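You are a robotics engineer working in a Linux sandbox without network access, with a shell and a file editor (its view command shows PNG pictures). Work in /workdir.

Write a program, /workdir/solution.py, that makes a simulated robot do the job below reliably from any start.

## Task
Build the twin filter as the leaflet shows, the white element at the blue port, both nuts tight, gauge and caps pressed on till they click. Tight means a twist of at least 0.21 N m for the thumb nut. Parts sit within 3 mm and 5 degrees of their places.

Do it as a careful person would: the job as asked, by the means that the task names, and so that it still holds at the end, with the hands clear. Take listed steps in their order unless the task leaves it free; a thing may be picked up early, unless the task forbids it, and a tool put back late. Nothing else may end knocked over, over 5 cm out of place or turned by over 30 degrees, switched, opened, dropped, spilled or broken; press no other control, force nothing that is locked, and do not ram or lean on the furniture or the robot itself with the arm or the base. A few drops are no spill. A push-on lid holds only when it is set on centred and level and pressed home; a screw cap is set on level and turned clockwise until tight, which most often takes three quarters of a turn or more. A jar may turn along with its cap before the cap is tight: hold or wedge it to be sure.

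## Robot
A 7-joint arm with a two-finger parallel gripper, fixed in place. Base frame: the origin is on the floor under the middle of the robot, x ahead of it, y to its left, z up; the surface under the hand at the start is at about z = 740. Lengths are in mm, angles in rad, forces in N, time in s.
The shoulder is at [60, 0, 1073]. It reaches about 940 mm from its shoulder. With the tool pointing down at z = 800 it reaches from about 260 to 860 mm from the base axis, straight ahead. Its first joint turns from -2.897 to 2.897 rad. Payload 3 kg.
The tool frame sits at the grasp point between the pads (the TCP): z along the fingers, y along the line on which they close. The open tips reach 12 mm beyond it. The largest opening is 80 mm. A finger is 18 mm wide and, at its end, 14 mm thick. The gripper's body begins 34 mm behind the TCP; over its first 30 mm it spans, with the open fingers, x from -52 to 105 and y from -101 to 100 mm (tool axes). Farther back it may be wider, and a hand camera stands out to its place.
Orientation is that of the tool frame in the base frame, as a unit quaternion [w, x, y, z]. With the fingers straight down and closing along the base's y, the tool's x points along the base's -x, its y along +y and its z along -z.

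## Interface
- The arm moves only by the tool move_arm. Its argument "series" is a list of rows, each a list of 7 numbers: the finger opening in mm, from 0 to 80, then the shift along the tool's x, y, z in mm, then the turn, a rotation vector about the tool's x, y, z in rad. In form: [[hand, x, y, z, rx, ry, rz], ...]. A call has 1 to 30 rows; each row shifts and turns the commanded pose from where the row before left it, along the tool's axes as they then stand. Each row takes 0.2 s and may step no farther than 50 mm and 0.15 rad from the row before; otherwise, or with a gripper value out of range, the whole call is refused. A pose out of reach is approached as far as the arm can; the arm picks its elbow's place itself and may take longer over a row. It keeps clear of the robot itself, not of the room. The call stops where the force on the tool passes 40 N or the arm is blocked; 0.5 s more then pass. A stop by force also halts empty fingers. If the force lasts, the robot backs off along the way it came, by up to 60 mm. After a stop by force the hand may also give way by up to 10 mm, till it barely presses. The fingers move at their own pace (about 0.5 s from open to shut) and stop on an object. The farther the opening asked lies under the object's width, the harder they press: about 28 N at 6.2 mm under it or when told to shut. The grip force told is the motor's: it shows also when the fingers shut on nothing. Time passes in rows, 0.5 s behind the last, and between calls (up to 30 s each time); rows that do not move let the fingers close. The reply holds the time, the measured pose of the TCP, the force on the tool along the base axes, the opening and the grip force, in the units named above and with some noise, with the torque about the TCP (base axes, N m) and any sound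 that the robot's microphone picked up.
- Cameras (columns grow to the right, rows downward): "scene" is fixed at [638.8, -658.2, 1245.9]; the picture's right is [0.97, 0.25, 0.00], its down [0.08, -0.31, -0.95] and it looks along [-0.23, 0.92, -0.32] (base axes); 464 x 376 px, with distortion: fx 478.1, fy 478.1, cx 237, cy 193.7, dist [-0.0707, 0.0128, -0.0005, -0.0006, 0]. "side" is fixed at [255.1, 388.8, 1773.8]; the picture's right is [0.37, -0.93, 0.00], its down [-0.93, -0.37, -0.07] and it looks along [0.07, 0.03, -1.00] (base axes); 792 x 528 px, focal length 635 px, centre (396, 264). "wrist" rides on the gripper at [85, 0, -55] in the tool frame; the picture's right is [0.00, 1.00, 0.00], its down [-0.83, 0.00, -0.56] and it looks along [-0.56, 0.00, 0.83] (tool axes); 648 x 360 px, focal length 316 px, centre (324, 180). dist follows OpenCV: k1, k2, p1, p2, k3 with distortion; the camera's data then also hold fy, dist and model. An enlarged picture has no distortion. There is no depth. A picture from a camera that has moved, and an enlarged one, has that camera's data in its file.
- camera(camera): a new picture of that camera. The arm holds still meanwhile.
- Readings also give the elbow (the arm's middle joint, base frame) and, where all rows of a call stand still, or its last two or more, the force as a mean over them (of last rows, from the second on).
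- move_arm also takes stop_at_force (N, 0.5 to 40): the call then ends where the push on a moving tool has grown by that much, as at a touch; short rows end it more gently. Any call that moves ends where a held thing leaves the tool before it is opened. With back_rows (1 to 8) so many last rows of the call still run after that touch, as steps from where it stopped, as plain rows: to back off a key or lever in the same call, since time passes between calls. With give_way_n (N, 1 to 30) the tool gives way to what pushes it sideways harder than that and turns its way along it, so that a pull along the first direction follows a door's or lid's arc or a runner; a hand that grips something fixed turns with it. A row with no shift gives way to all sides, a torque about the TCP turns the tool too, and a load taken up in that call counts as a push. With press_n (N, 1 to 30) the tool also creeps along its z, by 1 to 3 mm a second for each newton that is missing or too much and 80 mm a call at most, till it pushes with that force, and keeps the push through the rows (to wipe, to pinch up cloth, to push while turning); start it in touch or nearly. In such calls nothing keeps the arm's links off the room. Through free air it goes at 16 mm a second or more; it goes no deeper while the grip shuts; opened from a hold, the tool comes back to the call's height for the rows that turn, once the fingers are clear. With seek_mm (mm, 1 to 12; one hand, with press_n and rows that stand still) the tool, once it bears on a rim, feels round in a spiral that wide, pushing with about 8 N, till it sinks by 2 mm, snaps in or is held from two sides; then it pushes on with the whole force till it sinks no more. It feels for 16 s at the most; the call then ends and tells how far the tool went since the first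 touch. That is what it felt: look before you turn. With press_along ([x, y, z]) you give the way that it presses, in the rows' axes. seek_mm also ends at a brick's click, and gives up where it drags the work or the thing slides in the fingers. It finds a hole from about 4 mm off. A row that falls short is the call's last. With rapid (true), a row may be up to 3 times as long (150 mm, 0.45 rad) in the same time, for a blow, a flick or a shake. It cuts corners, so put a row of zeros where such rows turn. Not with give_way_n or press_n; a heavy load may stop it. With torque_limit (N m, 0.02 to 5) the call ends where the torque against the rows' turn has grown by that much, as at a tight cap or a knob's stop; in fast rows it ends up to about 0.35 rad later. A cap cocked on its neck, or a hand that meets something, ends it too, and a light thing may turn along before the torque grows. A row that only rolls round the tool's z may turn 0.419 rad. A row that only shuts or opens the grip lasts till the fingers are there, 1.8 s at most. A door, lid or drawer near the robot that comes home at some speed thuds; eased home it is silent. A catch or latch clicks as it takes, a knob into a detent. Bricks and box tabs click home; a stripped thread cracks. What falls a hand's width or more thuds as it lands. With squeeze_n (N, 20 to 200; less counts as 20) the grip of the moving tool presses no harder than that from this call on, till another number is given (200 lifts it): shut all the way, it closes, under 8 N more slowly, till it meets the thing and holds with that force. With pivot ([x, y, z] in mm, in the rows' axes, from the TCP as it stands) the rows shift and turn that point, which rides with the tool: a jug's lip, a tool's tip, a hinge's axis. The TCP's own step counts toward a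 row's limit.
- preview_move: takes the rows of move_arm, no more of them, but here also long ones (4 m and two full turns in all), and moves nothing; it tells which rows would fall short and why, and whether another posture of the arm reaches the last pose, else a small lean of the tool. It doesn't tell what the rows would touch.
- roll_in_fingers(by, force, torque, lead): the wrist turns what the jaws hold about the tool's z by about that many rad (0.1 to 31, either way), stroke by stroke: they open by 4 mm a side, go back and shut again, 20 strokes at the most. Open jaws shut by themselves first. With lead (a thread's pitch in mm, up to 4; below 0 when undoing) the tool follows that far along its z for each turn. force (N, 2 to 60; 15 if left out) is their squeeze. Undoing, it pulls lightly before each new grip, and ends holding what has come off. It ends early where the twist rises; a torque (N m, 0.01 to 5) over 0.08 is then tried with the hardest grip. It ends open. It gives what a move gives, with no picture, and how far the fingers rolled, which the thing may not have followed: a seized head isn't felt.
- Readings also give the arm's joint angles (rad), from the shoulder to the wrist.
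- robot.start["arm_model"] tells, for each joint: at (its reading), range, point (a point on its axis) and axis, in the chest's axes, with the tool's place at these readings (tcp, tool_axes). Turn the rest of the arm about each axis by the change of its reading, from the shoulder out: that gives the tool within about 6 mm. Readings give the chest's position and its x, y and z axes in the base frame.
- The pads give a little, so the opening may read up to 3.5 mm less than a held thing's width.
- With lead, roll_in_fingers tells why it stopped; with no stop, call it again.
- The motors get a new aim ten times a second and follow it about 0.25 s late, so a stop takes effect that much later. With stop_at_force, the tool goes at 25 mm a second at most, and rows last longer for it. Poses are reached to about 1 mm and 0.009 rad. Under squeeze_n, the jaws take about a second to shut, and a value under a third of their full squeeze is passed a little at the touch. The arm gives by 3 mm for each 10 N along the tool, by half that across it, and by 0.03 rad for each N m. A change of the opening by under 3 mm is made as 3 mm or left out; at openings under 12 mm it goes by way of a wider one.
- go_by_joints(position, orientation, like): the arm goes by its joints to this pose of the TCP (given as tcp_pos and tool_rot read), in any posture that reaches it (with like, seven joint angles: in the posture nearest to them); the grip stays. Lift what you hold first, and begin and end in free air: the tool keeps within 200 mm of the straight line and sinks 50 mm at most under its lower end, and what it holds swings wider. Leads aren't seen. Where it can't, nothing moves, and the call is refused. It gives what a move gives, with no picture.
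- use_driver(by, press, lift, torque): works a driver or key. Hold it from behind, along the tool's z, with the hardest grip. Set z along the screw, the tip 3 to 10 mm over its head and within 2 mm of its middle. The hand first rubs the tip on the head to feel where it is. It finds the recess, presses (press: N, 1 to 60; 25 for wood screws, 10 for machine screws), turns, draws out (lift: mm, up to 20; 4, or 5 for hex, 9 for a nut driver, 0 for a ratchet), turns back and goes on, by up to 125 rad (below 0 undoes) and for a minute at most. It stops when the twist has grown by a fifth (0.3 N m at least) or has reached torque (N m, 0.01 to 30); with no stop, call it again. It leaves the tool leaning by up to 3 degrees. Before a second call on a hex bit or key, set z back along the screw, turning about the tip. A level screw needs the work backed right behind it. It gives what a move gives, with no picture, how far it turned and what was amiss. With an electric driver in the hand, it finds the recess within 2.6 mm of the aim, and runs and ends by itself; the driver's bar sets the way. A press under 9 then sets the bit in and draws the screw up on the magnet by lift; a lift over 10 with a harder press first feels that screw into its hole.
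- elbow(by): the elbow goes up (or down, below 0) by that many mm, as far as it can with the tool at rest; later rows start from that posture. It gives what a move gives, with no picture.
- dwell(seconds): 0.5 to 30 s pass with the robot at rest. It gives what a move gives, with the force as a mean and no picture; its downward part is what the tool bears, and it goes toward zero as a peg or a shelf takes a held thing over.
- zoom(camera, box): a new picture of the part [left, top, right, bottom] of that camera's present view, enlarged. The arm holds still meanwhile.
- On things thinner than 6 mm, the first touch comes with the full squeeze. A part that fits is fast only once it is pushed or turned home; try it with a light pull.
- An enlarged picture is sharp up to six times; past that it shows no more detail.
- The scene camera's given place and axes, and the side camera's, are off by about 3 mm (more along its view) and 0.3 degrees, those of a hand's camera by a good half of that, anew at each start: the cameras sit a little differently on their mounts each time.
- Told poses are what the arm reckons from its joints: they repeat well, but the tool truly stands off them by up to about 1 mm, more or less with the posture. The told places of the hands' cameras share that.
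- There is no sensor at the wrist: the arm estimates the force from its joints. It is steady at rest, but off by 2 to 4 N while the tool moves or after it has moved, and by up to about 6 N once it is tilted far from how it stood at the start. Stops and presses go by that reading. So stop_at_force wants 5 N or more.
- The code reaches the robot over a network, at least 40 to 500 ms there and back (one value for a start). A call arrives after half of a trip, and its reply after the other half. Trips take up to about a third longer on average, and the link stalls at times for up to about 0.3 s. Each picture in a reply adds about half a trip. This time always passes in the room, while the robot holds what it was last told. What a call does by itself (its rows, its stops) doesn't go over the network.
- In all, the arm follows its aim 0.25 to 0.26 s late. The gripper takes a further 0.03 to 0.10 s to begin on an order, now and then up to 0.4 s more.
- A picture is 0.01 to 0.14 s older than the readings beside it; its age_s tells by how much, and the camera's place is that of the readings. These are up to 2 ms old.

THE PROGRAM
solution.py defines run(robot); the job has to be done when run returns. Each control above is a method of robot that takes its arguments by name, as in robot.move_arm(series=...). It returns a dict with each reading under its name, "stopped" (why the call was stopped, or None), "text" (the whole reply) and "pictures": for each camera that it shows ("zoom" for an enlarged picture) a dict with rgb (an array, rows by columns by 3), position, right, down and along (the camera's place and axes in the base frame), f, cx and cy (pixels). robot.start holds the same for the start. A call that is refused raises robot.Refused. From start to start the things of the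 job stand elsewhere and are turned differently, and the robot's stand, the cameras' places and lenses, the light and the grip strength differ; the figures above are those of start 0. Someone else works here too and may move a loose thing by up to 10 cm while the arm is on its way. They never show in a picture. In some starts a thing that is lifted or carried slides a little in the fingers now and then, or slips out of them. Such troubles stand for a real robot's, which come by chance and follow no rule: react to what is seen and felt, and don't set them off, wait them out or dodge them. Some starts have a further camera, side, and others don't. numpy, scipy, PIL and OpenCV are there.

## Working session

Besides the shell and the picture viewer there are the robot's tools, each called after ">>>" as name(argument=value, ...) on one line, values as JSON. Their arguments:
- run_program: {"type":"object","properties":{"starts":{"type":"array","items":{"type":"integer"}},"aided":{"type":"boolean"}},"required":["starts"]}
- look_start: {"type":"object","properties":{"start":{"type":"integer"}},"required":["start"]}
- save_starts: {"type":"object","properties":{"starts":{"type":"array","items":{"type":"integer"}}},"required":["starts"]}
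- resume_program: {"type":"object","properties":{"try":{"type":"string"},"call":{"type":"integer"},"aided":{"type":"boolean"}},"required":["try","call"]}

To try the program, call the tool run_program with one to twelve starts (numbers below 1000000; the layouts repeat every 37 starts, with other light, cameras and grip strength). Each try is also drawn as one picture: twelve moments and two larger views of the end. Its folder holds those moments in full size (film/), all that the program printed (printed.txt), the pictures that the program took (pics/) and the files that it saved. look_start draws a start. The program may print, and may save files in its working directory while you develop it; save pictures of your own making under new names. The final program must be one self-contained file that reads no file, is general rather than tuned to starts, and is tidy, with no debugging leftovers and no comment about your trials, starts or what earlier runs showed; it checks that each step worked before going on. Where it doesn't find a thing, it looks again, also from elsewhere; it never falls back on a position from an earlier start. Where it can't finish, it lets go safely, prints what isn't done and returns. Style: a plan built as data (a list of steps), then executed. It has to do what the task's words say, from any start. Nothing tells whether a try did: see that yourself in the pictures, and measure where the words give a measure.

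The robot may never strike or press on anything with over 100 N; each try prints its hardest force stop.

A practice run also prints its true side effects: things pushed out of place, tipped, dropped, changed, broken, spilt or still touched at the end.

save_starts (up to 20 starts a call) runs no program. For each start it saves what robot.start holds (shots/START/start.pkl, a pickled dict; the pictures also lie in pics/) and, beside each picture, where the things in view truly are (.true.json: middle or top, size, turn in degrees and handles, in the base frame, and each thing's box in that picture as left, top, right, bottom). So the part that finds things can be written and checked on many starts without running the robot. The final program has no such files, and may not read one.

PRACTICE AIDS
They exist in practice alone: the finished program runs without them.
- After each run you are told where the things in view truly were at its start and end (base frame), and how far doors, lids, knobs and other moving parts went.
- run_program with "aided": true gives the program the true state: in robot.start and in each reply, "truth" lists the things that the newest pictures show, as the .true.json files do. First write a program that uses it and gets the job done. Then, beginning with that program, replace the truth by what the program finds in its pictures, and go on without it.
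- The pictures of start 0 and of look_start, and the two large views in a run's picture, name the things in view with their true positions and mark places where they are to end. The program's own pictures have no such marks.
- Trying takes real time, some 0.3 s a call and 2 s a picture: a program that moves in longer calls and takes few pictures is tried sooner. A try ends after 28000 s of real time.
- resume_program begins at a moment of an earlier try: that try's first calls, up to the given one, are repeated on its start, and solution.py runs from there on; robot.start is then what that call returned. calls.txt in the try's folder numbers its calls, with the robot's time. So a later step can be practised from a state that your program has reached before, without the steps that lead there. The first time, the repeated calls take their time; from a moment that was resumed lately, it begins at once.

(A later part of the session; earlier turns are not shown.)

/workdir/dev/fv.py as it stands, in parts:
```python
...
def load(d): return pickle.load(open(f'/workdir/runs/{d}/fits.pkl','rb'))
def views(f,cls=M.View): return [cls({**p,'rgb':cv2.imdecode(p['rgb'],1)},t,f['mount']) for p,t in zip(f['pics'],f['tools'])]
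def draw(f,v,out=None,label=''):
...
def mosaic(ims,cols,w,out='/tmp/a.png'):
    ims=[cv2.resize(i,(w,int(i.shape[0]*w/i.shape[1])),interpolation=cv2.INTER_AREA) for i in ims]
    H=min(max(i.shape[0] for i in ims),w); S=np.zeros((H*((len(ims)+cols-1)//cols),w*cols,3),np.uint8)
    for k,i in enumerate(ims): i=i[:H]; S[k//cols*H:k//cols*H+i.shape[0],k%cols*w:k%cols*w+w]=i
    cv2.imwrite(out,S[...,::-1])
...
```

>>> run_program(starts=[1,7,5,0], aided=true)

```text
start 1: the program ran to its end; ended at 279 s after 150 calls; force stops 1, the hardest at 40 N; side effects: none; picture: runs/017_start1/film.png
truly, at the start (base frame, mm): filter manifold middle [284.0, 460.0, 802.0], turned 174.0 degrees; seal ring middle [404.0, 646.0, 755.0], turned -64.0 degrees; support core middle [231.0, 659.0, 767.0], turned 110.0 degrees; white filter element middle [453.0, 367.0, 767.0], turned 122.0 degrees; polished tube middle [37.0, 780.0, 775.0], turned -127.0 degrees; tube lid middle [94.0, 595.0, 748.0], turned -169.0 degrees; seal ring middle [438.0, 576.0, 755.0], turned -64.0 degrees; support core middle [623.0, 234.0, 767.0], turned 161.0 degrees; black filter element middle [123.0, 716.0, 767.0], turned -100.0 degrees; polished tube middle [504.0, 288.0, 775.0], turned -65.0 degrees; tube lid middle [375.0, 249.0, 748.0], turned 118.0 degrees; thumb nut middle [196.0, 747.0, 749.0], turned 116.0 degrees; blue port cap middle [358.0, 713.0, 751.0], turned 47.0 degrees; thumb nut middle [553.0, 376.0, 749.0], turned 113.0 degrees; red port cap middle [545.0, 521.0, 751.0], turned 98.0 degrees; pressure gauge middle [632.0, 357.0, 756.0], turned 162.0 degrees
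truly, at the end (base frame, mm): filter manifold middle [284.0, 460.0, 802.0], turned 174.0 degrees; seal ring middle [404.0, 646.0, 755.0], turned -64.0 degrees; support core middle [231.0, 659.0, 767.0], turned 110.0 degrees; white filter element middle [453.0, 367.0, 767.0], turned 122.0 degrees; polished tube middle [37.0, 780.0, 775.0], turned -127.0 degrees; tube lid middle [94.0, 595.0, 748.0], turned -169.0 degrees; seal ring middle [438.0, 576.0, 755.0], turned -64.0 degrees; support core middle [688.0, 152.0, 767.0], turned -95.0 degrees; black filter element middle [-23.0, 728.0, 761.0], turned 9.0 degrees; polished tube middle [504.0, 288.0, 775.0], turned -65.0 degrees; tube lid middle [375.0, 249.0, 748.0], turned 118.0 degrees; thumb nut middle [196.0, 747.0, 749.0], turned 116.0 degrees; blue port cap middle [358.0, 713.0, 751.0], turned 47.0 degrees; thumb nut middle [533.0, 158.0, 749.0], turned -45.0 degrees; red port cap middle [545.0, 521.0, 751.0], turned 98.0 degrees; pressure gauge middle [632.0, 357.0, 756.0], turned 162.0 degrees
thumb nut the arm didn't get through (stopped in row 6: the force on the tool passed its limit at 40 N (the readings are from after the stop); the commanded pose is now the measured one)
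black element the arm didn't get through (stopped in row 4: the held thing left the tool; the commanded pose is now the measured one)

start 7: the program ran to its end; ended at 294 s after 136 calls; force stops 1, the hardest at 47 N; side effects: tf element0 is still touched; picture: runs/017_start7/film.png
truly, at the start (base frame, mm): filter manifold middle [358.0, 379.0, 802.0], turned -43.0 degrees; seal ring middle [477.0, 552.0, 755.0], turned -77.0 degrees; support core middle [132.0, 445.0, 767.0], turned 141.0 degrees; white filter element middle [451.0, 144.0, 767.0], turned 53.0 degrees; polished tube middle [167.0, 654.0, 775.0], turned -141.0 degrees; tube lid middle [182.0, 373.0, 748.0], turned -19.0 degrees; seal ring middle [495.0, 476.0, 755.0], turned -77.0 degrees; support core middle [549.0, 299.0, 767.0], turned 147.0 degrees; black filter element middle [192.0, 492.0, 767.0], turned 71.0 degrees; polished tube middle [514.0, 61.0, 775.0], turned 70.0 degrees; tube lid middle [761.0, 281.0, 748.0], turned 66.0 degrees; thumb nut middle [371.0, 647.0, 749.0], turned -88.0 degrees; blue port cap middle [354.0, 570.0, 751.0], turned 125.0 degrees; thumb nut middle [621.0, 49.0, 749.0], turned 32.0 degrees; red port cap middle [640.0, 259.0, 751.0], turned 172.0 degrees; pressure gauge middle [742.0, 136.0, 756.0], turned 51.0 degrees
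truly, at the end (base frame, mm): filter manifold middle [358.0, 379.0, 802.0], turned -43.0 degrees; seal ring middle [477.0, 552.0, 755.0], turned -77.0 degrees; support core middle [132.0, 445.0, 767.0], turned 141.0 degrees; white filter element middle [559.0, 145.0, 822.0], turned 45.0 degrees; polished tube middle [167.0, 654.0, 775.0], turned -141.0 degrees; tube lid middle [182.0, 373.0, 748.0], turned -19.0 degrees; seal ring middle [495.0, 476.0, 755.0], turned -77.0 degrees; support core middle [549.0, 299.0, 767.0], turned 147.0 degrees; black filter element middle [192.0, 492.0, 767.0], turned 71.0 degrees; polished tube middle [550.0, 161.0, 767.0], turned 51.0 degrees; tube lid middle [623.0, 385.0, 748.0], turned 20.0 degrees; thumb nut middle [371.0, 647.0, 749.0], turned -88.0 degrees; blue port cap middle [354.0, 570.0, 751.0], turned 125.0 degrees; thumb nut middle [621.0, 49.0, 749.0], turned 32.0 degrees; red port cap middle [640.0, 259.0, 751.0], turned 172.0 degrees; pressure gauge middle [742.0, 136.0, 756.0], turned 51.0 degrees
tube no tube was found
white element the arm didn't get through (stopped in row 4: the force on the tool passed its limit at 47 N (the readings are from after the stop); the commanded pose is now the measured one)
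something is in the way of the white element

start 5: the program ran to its end; ended at 146 s after 81 calls; force stops 0; side effects: none; picture: runs/017_start5/film.png
truly, at the start (base frame, mm): filter manifold middle [524.0, 137.0, 802.0], turned -91.0 degrees; seal ring middle [664.0, 131.0, 755.0], turned -107.0 degrees; support core middle [406.0, 221.0, 767.0], turned 2.0 degrees; white filter element middle [595.0, -117.0, 767.0], turned 120.0 degrees; polished tube middle [713.0, 330.0, 775.0], turned 18.0 degrees; tube lid middle [496.0, 477.0, 748.0], turned -12.0 degrees; seal ring middle [640.0, 56.0, 755.0], turned -107.0 degrees; support core middle [467.0, -79.0, 767.0], turned 36.0 degrees; black filter element middle [481.0, 341.0, 767.0], turned -32.0 degrees; polished tube middle [698.0, -325.0, 775.0], turned 119.0 degrees; tube lid middle [409.0, -203.0, 748.0], turned 41.0 degrees; thumb nut middle [630.0, 308.0, 749.0], turned -116.0 degrees; blue port cap middle [648.0, 227.0, 751.0], turned -1.0 degrees; thumb nut middle [755.0, -124.0, 749.0], turned 49.0 degrees; red port cap middle [636.0, -30.0, 751.0], turned 132.0 degrees; pressure gauge middle [512.0, -253.0, 756.0], turned 105.0 degrees
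truly, at the end (base frame, mm): filter manifold middle [524.0, 137.0, 802.0], turned -91.0 degrees; seal ring middle [664.0, 131.0, 755.0], turned -107.0 degrees; support core middle [406.0, 221.0, 767.0], turned 2.0 degrees; white filter element middle [595.0, -116.0, 767.0], turned 121.0 degrees; polished tube middle [713.0, 330.0, 775.0], turned 18.0 degrees; tube lid middle [496.0, 477.0, 748.0], turned -12.0 degrees; seal ring middle [640.0, 56.0, 755.0], turned -107.0 degrees; support core middle [467.0, -79.0, 767.0], turned 36.0 degrees; black filter element middle [481.0, 341.0, 767.0], turned -32.0 degrees; polished tube middle [698.0, -325.0, 775.0], turned 119.0 degrees; tube lid middle [409.0, -203.0, 748.0], turned 41.0 degrees; thumb nut middle [630.0, 308.0, 749.0], turned -116.0 degrees; blue port cap middle [624.0, 365.0, 751.0], turned 18.0 degrees; thumb nut middle [755.0, -124.0, 749.0], turned 49.0 degrees; red port cap middle [636.0, -30.0, 751.0], turned 132.0 degrees; pressure gauge middle [615.0, -250.0, 759.0], turned -13.0 degrees
gauge no gauge was found
blue cap no blue cap was found

start 0: the program ran to its end; ended at 331 s after 165 calls; force stops 0; side effects: none; picture: runs/017_start0/film.png
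truly, at the start (base frame, mm): filter manifold middle [310.0, 423.0, 802.0], turned -45.0 degrees; seal ring middle [414.0, 590.0, 755.0], turned -52.0 degrees; support core middle [216.0, 308.0, 767.0], turned -69.0 degrees; white filter element middle [439.0, 272.0, 767.0], turned -27.0 degrees; polished tube middle [148.0, 436.0, 775.0], turned -123.0 degrees; tube lid middle [16.0, 565.0, 748.0], turned 36.0 degrees; seal ring middle [462.0, 529.0, 755.0], turned -52.0 degrees; support core middle [449.0, 166.0, 767.0], turned 115.0 degrees; black filter element middle [172.0, 610.0, 767.0], turned 28.0 degrees; polished tube middle [547.0, 301.0, 775.0], turned 160.0 degrees; tube lid middle [302.0, 222.0, 748.0], turned 88.0 degrees; thumb nut middle [298.0, 618.0, 749.0], turned -25.0 degrees; blue port cap middle [367.0, 650.0, 751.0], turned 63.0 degrees; thumb nut middle [589.0, 430.0, 749.0], turned -79.0 degrees; red port cap middle [553.0, 498.0, 751.0], turned 36.0 degrees; pressure gauge middle [636.0, 474.0, 756.0], turned -23.0 degrees
truly, at the end (base frame, mm): filter manifold middle [309.0, 423.0, 802.0], turned -45.0 degrees; seal ring middle [414.0, 590.0, 755.0], turned -52.0 degrees; support core middle [216.0, 308.0, 767.0], turned -69.0 degrees; white filter element middle [439.0, 272.0, 767.0], turned -27.0 degrees; polished tube middle [148.0, 436.0, 775.0], turned -123.0 degrees; tube lid middle [16.0, 565.0, 748.0], turned 36.0 degrees; seal ring middle [462.0, 529.0, 755.0], turned -52.0 degrees; support core middle [564.0, 107.0, 749.0], turned 26.0 degrees; black filter element middle [172.0, 610.0, 767.0], turned 28.0 degrees; polished tube middle [546.0, 303.0, 775.0], turned 161.0 degrees; tube lid middle [302.0, 222.0,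 748.0], turned 88.0 degrees; thumb nut middle [298.0, 618.0, 749.0], turned -25.0 degrees; blue port cap middle [367.0, 650.0, 751.0], turned 63.0 degrees; thumb nut middle [589.0, 430.0, 749.0], turned -79.0 degrees; red port cap middle [685.0, 263.0, 751.0], turned 171.0 degrees; pressure gauge middle [591.0, 197.0, 757.0], turned -139.0 degrees
gauge no gauge was found
support core no support core was found
```

```bash
cd /workdir; for s in 1 7 5 0; do echo == $s; grep -E "EXAMINE|TOPPLED|FLIP|RECOVER|grasped|PRINT|SHORT|att|heard|limit" runs/017_start$s/log.txt | cut -c1-230 | sed 's/np.float64//g; s/array//'; done
```

```text
== 1
  44.9   att r/twist/lean [608.64  -1.5   -0.45] room 36.1
  44.9   att r/twist/lean [680.27  -1.38  -0.45] room 14.8
  74.0   grasped [-0.31  0.   -0.74] lean -0.45 top z 795.0 truth d [-0.84  1.38] z [740.0, 795.0] tilt 0
  74.0   att r/twist/lean [640.    -1.49   1.12] room 12.0
  83.8 TOPPLED support core
  97.8   EXAMINE support core [682. 152.] {0.0: 0.09, 1.6: 0.36} -> (([675.8, 180.6, 750. ]), 1.57, (1.9)) truth d [-0.79  1.37] z [736.0, 762.0] tilt 90 cpu 2
  97.8 RECOVER
  97.8   att r/twist/lean [641.14   1.59   0.8 ] room 5.3
  97.8   att r/twist/lean [642.67   1.64  -0.5 ] room -15.5
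  97.8   att r/twist/lean [642.67   1.64  -0.3 ] room -15.7
  97.8   att r/twist/lean [642.67   1.64   0.  ] room -15.5
  97.8   att r/twist/lean [642.67   1.64   0.3 ] room -17.8
 107.6   grasped [-11.44   0.    -3.01] lean -0.77 top z 750.0 truth d [-0.26  1.54] z [736.0, 763.0] tilt 90
 107.6   att r/twist/lean [640.     1.59  -0.77] room 35.3
 134.0   EXAMINE support core [682. 152.] {0.0: 0.55, 1.6: 0.1} -> (([681.4, 157.6, 767.5]), 0.0, None) truth d [-0.36  1.37] z [740.0, 795.0] tilt 180 cpu 2
 134.0   att r/twist/lean [640.97  -1.5    0.  ] room 64.4
 141.7   grasped [-0.65  0.   -0.9 ] lean 0.00 top z 795.0 truth d [-0.51  1.32] z [740.0, 795.0] tilt 180
 141.7   att r/twist/lean [640.    -1.49   0.  ] room 64.3
 152.6   att r/twist/lean [617.89   2.77  -0.45] room 1.0
 152.6   att r/twist/lean [618.17   2.7   -0.3 ] room 3.3
 152.6   att r/twist/lean [758.03   1.07  -0.45] room 1.0
 152.6   att r/twist/lean [758.16  -0.4   -0.3 ] room 3.3
 167.7   grasped [ 0.36  0.   -2.41] lean -0.30 top z 757.0 truth d [0.07 0.8 ] z [740.0, 757.0] tilt 0
 167.7   att r/twist/lean [500.    -0.24   1.15] room 12.0
 178.5 PRINT thumb nut the arm didn't get through (stopped in row 6: the force on the tool passed its limit at 40 N (the readings are from after the stop); the commanded pose is now the measured one)
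 178.5   att r/twist/lean [500.     0.25  -0.3 ] room 10.0
 192.9   att r/twist/lean [718.24   0.28  -0.45] room 32.9
 202.8   grasped [-0.17  0.   -0.7 ] lean -0.45 top z 795.0 truth d [-0.07  1.26] z [740.0, 795.0] tilt 0
 202.8   att r/twist/lean [680.     1.27   1.12] room 12.0
 215.2 TOPPLED black element
 229.1   EXAMINE black element [-14. 676.] {0.0: 0.04, 1.6: 0.38} -> (([ 11.5, 651.4, 761. ]), 1.57, (3.0)) truth d [-0.54  0.63] z [734.0, 788.0] tilt 90 cpu 1
 229.1 RECOVER
 229.1   att r/twist/lean [657.25   1.33   0.8 ] room 17.9
 229.1   att r/twist/lean [649.75   1.38  -0.5 ] room -22.8
 229.1   att r/twist/lean [649.75   1.38  -0.3 ] room -22.6
 229.1   att r/twist/lean [649.75   1.38   0.  ] room -21.8
 229.1   att r/twist/lean [649.75   1.38   0.3 ] room -21.8
 240.8   grasped [-7.12  0.   -7.96] lean -0.77 top z 761.0 truth d [-0.57  0.45] z [734.0, 787.0] tilt 90
 240.8   att r/twist/lean [680.     2.02  -0.77] room 11.1
 266.6   EXAMINE black element [-14. 676.] {0.0: 0.6, 1.6: 0.1} -> (([-13.4, 675.6, 767.5]), 0.0, None) truth d [-0.59  0.35] z [740.0, 795.0] tilt 0 cpu 1
 266.6   att r/twist/lean [679.74  -1.53   0.  ] room 26.5
 274.5   grasped [ 0.54  0.   -1.  ] lean 0.00 top z 795.0 truth d [-0.46  0.03] z [740.0, 795.0] tilt 0
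 274.5   att r/twist/lean [680.    -1.53   0.  ] room 26.8
 276.6 PRINT black element the arm didn't get through (stopped in row 4: the held thing left the tool; the commanded pose is now the measured one)
== 7
  50.2   att r/twist/lean [458.98  -1.52  -0.45] room 17.8
  50.2   att r/twist/lean [666.5   -1.47  -0.45] room 66.6
  80.4   grasped [-0.44  0.   -5.67] lean -0.45 top z 810.0 truth d [-0.48 -0.24] z [740.0, 810.0] tilt 0
  80.4   att r/twist/lean [540.    -0.97   1.12] room 12.0
  91.8 TOPPLED tube
 106.9   EXAMINE tube [579. 149.] {0.0: 0.1, 1.6: 0.18} -> None truth d [-27.87  12.67] z [734.0, 802.0] tilt 90 cpu 1
 106.9 RECOVER
 106.9 PRINT tube no tube was found
 111.2   att r/twist/lean [758.65   1.73  -0.45] room 16.9
 111.2   att r/twist/lean [394.13   1.06  -0.45] room 12.8
 127.5   grasped [-0.22  0.    4.22] lean -0.45 top z 756.0 truth d [ 0.66 -0.75] z [740.0, 756.0] tilt 0
 127.5   att r/twist/lean [680.    -1.32   1.12] room 18.2
 144.1 TOPPLED lid
 159.1   EXAMINE lid [636. 361.] {0.0: 0.09, 3.1: 0.09, 1.6: 0.29} -> (([623.8, 366.4, 768. ]), 1.57, (5.5)) truth d [ 0.18 -0.42] z [727.0, 807.0] tilt 90 cpu 2
 159.1 FLIP
 159.1   att r/twist/lean [671.9   -1.36  -0.5 ] room -3.5
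 159.1   att r/twist/lean [671.9   -1.36  -0.3 ] room -3.5
 159.1   att r/twist/lean [671.9    1.78   0.  ] room -3.5
 159.1   att r/twist/lean [671.9   -1.36   0.3 ] room -3.5
 175.8   grasped [4.06 0.   1.25] lean 1.87 top z 768.0 truth d [-0.15  0.25] z [727.0, 807.0] tilt 90
 175.8   att r/twist/lean [680.    -1.29   1.11] room 10.0
 203.2   EXAMINE lid [621. 384.] {3.1: 0.41, 0.0: 0.37, 1.6: 0.08} -> (([625.9, 380.7, 748. ]), 3.14, None) truth d [ 0.07 -0.66] z [740.0, 756.0] tilt 180 cpu 2
 203.2 RECOVER
 203.2   att r/twist/lean [682.06   2.76  -0.5 ] room 5.7
 213.4   grasped [ 8.47  0.   14.06] lean 2.64 top z 740.0 truth d [0.09 0.26] z [740.0, 756.0] tilt 180
 213.4   att r/twist/lean [680.     1.86   1.14] room 10.0
 243.5   EXAMINE lid [621. 384.] {0.0: 0.53, 3.1: 0.27, 1.6: 0.07} -> (([611.3, 386.3, 748. ]), 0.0, None) truth d [ 0.67 -0.26] z [740.0, 756.0] tilt 0 cpu 2
 243.5   att r/twist/lean [673.19  -1.65   0.  ] room 12.7
 254.4   grasped [-0.78  0.    3.5 ] lean -0.00 top z 756.0 truth d [-0.08 -0.91] z [740.0, 756.0] tilt 0
 254.4   att r/twist/lean [680.    -0.87  -0.  ] room 17.8
 268.8   att r/twist/lean [418.36  -0.84  -0.45] room 14.1
 278.8   grasped [-0.18  0.   -0.8 ] lean -0.45 top z 795.0 truth d [ 0.24 -0.24] z [740.0, 795.0] tilt 0
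 278.8   att r/twist/lean [520.    -0.83   1.12] room 12.0
 286.6 PRINT white element the arm didn't get through (stopped in row 4: the force on the tool passed its limit at 47 N (the readings are from after the stop); the commanded pose is now the measured one)
 286.6   att r/twist/lean [520.    -0.83  -0.45] room 24.0
 294.1 PRINT something is in the way of the white element
== 5
  45.5   att r/twist/lean [518.94  -1.3   -0.45] room 16.4
  70.5   grasped [0.26 0.   0.21] lean -0.45 top z 773.0 truth d [-0.27  0.97] z [740.0, 773.0] tilt 0
  70.5   att r/twist/lean [600.     1.74   1.12] room -7.6
  85.2 TOPPLED gauge
  99.3   EXAMINE gauge [ 613. -234.] {3.1: 0.1, 0.0: 0.1, 1.6: 0.26} -> None truth d [  2.26 -16.15] z [732.0, 785.0] tilt 90 cpu 2
  99.3 RECOVER
  99.3 PRINT gauge no gauge was found
 103.6   att r/twist/lean [629.14   1.88  -0.45] room 11.9
 117.5   grasped [0.45 0.   0.22] lean -0.45 top z 762.0 truth d [-0.28  0.85] z [740.0, 762.0] tilt 0
 117.5   att r/twist/lean [680.     1.47   1.12] room 12.0
 128.2 TOPPLED blue cap
 142.2   EXAMINE blue cap [606. 406.] {0.0: 0.1, 3.1: 0.08, 1.6: 0.14} -> None truth d [ 18.47 -40.89] z [740.0, 762.0] tilt 0 cpu 2
 142.2 RECOVER
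 142.2 PRINT blue cap no blue cap was found
== 0
  52.0   att r/twist/lean [698.83  -0.36  -0.45] room 23.2
  82.6   grasped [2.36 0.   1.09] lean -0.45 top z 762.0 truth d [-0.57 -0.06] z [740.0, 762.0] tilt 0
  82.6   att r/twist/lean [680.    -1.27   1.12] room 12.0
  94.2 TOPPLED red cap
 108.7   EXAMINE red cap [675. 290.] {0.0: 0.21, 3.1: 0.2, 1.6: 0.5} -> (([662.2, 306.4, 750.5]), 1.57, (5.5)) truth d [-0.22  0.61] z [739.0, 762.0] tilt 90 cpu 1
 108.7 FLIP
 108.7   att r/twist/lean [674.63  -1.26  -0.5 ] room -6.5
 108.7   att r/twist/lean [674.63  -1.26  -0.3 ] room -6.5
 108.7   att r/twist/lean [674.63   1.88   0.  ] room -6.5
 108.7   att r/twist/lean [674.63  -1.26   0.3 ] room -6.4
 123.9   grasped [5.51 0.   6.64] lean 1.87 top z 750.5 truth d [-0.07 -0.24] z [738.0, 763.0] tilt 90
 123.9   att r/twist/lean [680.    -1.27   1.05] room 10.0
 148.1   EXAMINE red cap [675. 290.] {3.1: 0.67, 0.0: 0.48, 1.6: 0.25} -> (([685.7, 277.6, 751. ]), 3.14, None) truth d [0.27 0.36] z [740.0, 762.0] tilt 180 cpu 1
 148.1 RECOVER
 148.1   att r/twist/lean [684.65   2.67  -0.5 ] room 5.7
 157.3   grasped [ 7.7   0.   14.25] lean 2.64 top z 740.0 truth d [0.23 0.69] z [740.0, 762.0] tilt 180
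 157.3   att r/twist/lean [680.    -1.16   0.89] room 10.0
 187.5   EXAMINE red cap [686. 265.] {0.0: 0.2, 3.1: 0.18, 1.6: 0.54} -> (([686.5, 260.1, 750.5]), 1.57, (2.4)) truth d [ 0.48 -0.13] z [737.0, 764.0] tilt 90 cpu 1
 187.5   att r/twist/lean [676.93  -1.14  -0.5 ] room 5.7
 202.1   grasped [8.55 0.   1.61] lean 1.07 top z 750.5 truth d [0.77 0.18] z [737.0, 766.0] tilt 90
 202.1   att r/twist/lean [680.    -1.23   0.99] room 10.0
 229.9   EXAMINE red cap [686. 265.] {0.0: 0.77, 3.1: 0.42, 1.6: 0.23} -> (([688.4, 260.6, 751. ]), 0.0, None) truth d [0.58 0.4 ] z [740.0, 762.0] tilt 0 cpu 1
 229.9   att r/twist/lean [680.41   3.1    0.  ] room 40.0
 238.6   grasped [ 0.09  0.   -0.4 ] lean 0.00 top z 762.0 truth d [-0.68  0.75] z [740.0, 762.0] tilt 0
 238.6   att r/twist/lean [680.     3.09   0.  ] room 38.4
 250.4   att r/twist/lean [742.98   1.21  -0.45] room 12.8
 261.1   grasped [-0.49  0.   -0.65] lean -0.45 top z 773.0 truth d [0.76 0.25] z [740.0, 773.0] tilt 0
 261.1   att r/twist/lean [580.    -0.94   1.12] room 12.0
 275.4 TOPPLED gauge
 288.8   EXAMINE gauge [610. 182.] {0.0: 0.1, 3.1: 0.07, 1.6: 0.17} -> None truth d [-19.46  14.55] z [726.0, 787.0] tilt 71 cpu 2
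 288.8 RECOVER
 288.8 PRINT gauge no gauge was found
 293.1   att r/twist/lean [422.37   3.1   -0.45] room 22.8
 293.1   att r/twist/lean [346.9    3.24  -0.45] room 15.4
 301.1   grasped [-0.22  0.   -1.23] lean -0.45 top z 795.0 truth d [-0.62  1.09] z [740.0, 795.0] tilt 0
 301.1   att r/twist/lean [500.     1.76   1.12] room 12.0
 312.9 TOPPLED support core
 326.8   EXAMINE support core [540. 138.] {0.0: 0.06, 1.6: 0.27} -> None truth d [ 23.57 -31.18] z [736.0, 762.0] tilt 90 cpu 2
 326.8 RECOVER
 326.8 PRINT support core no support core was found
```

```bash
cd /workdir/dev; cat > ev.py <<'E'
from fv import *
ims=[]
for d in sys.argv[3:]:
    for i,f in enumerate(load(d)):
        if f['who']=='examine':
            vs=views(f)
            for k in map(int,sys.argv[2]):
                if k<len(vs):
                    im=draw(f,vs[k],label=f"{d[-2:]}.{i} {f['kind'][:7]}"); h,w=im.shape[:2]; im=im[:,max(0,w//2-h*6//10):w//2+h*6//10].copy(); cv2.putText(im,f"{d[-1:]}.{i} {f['kind'][:7]}",(4,h-10),0,1.2,(255,255,0),2); ims.append(im)
mosaic(ims,6,int(sys.argv[1]))
E
python ev.py 300 02 017_start1 017_start7 017_start5 017_start0
```

```text
(no output)
```

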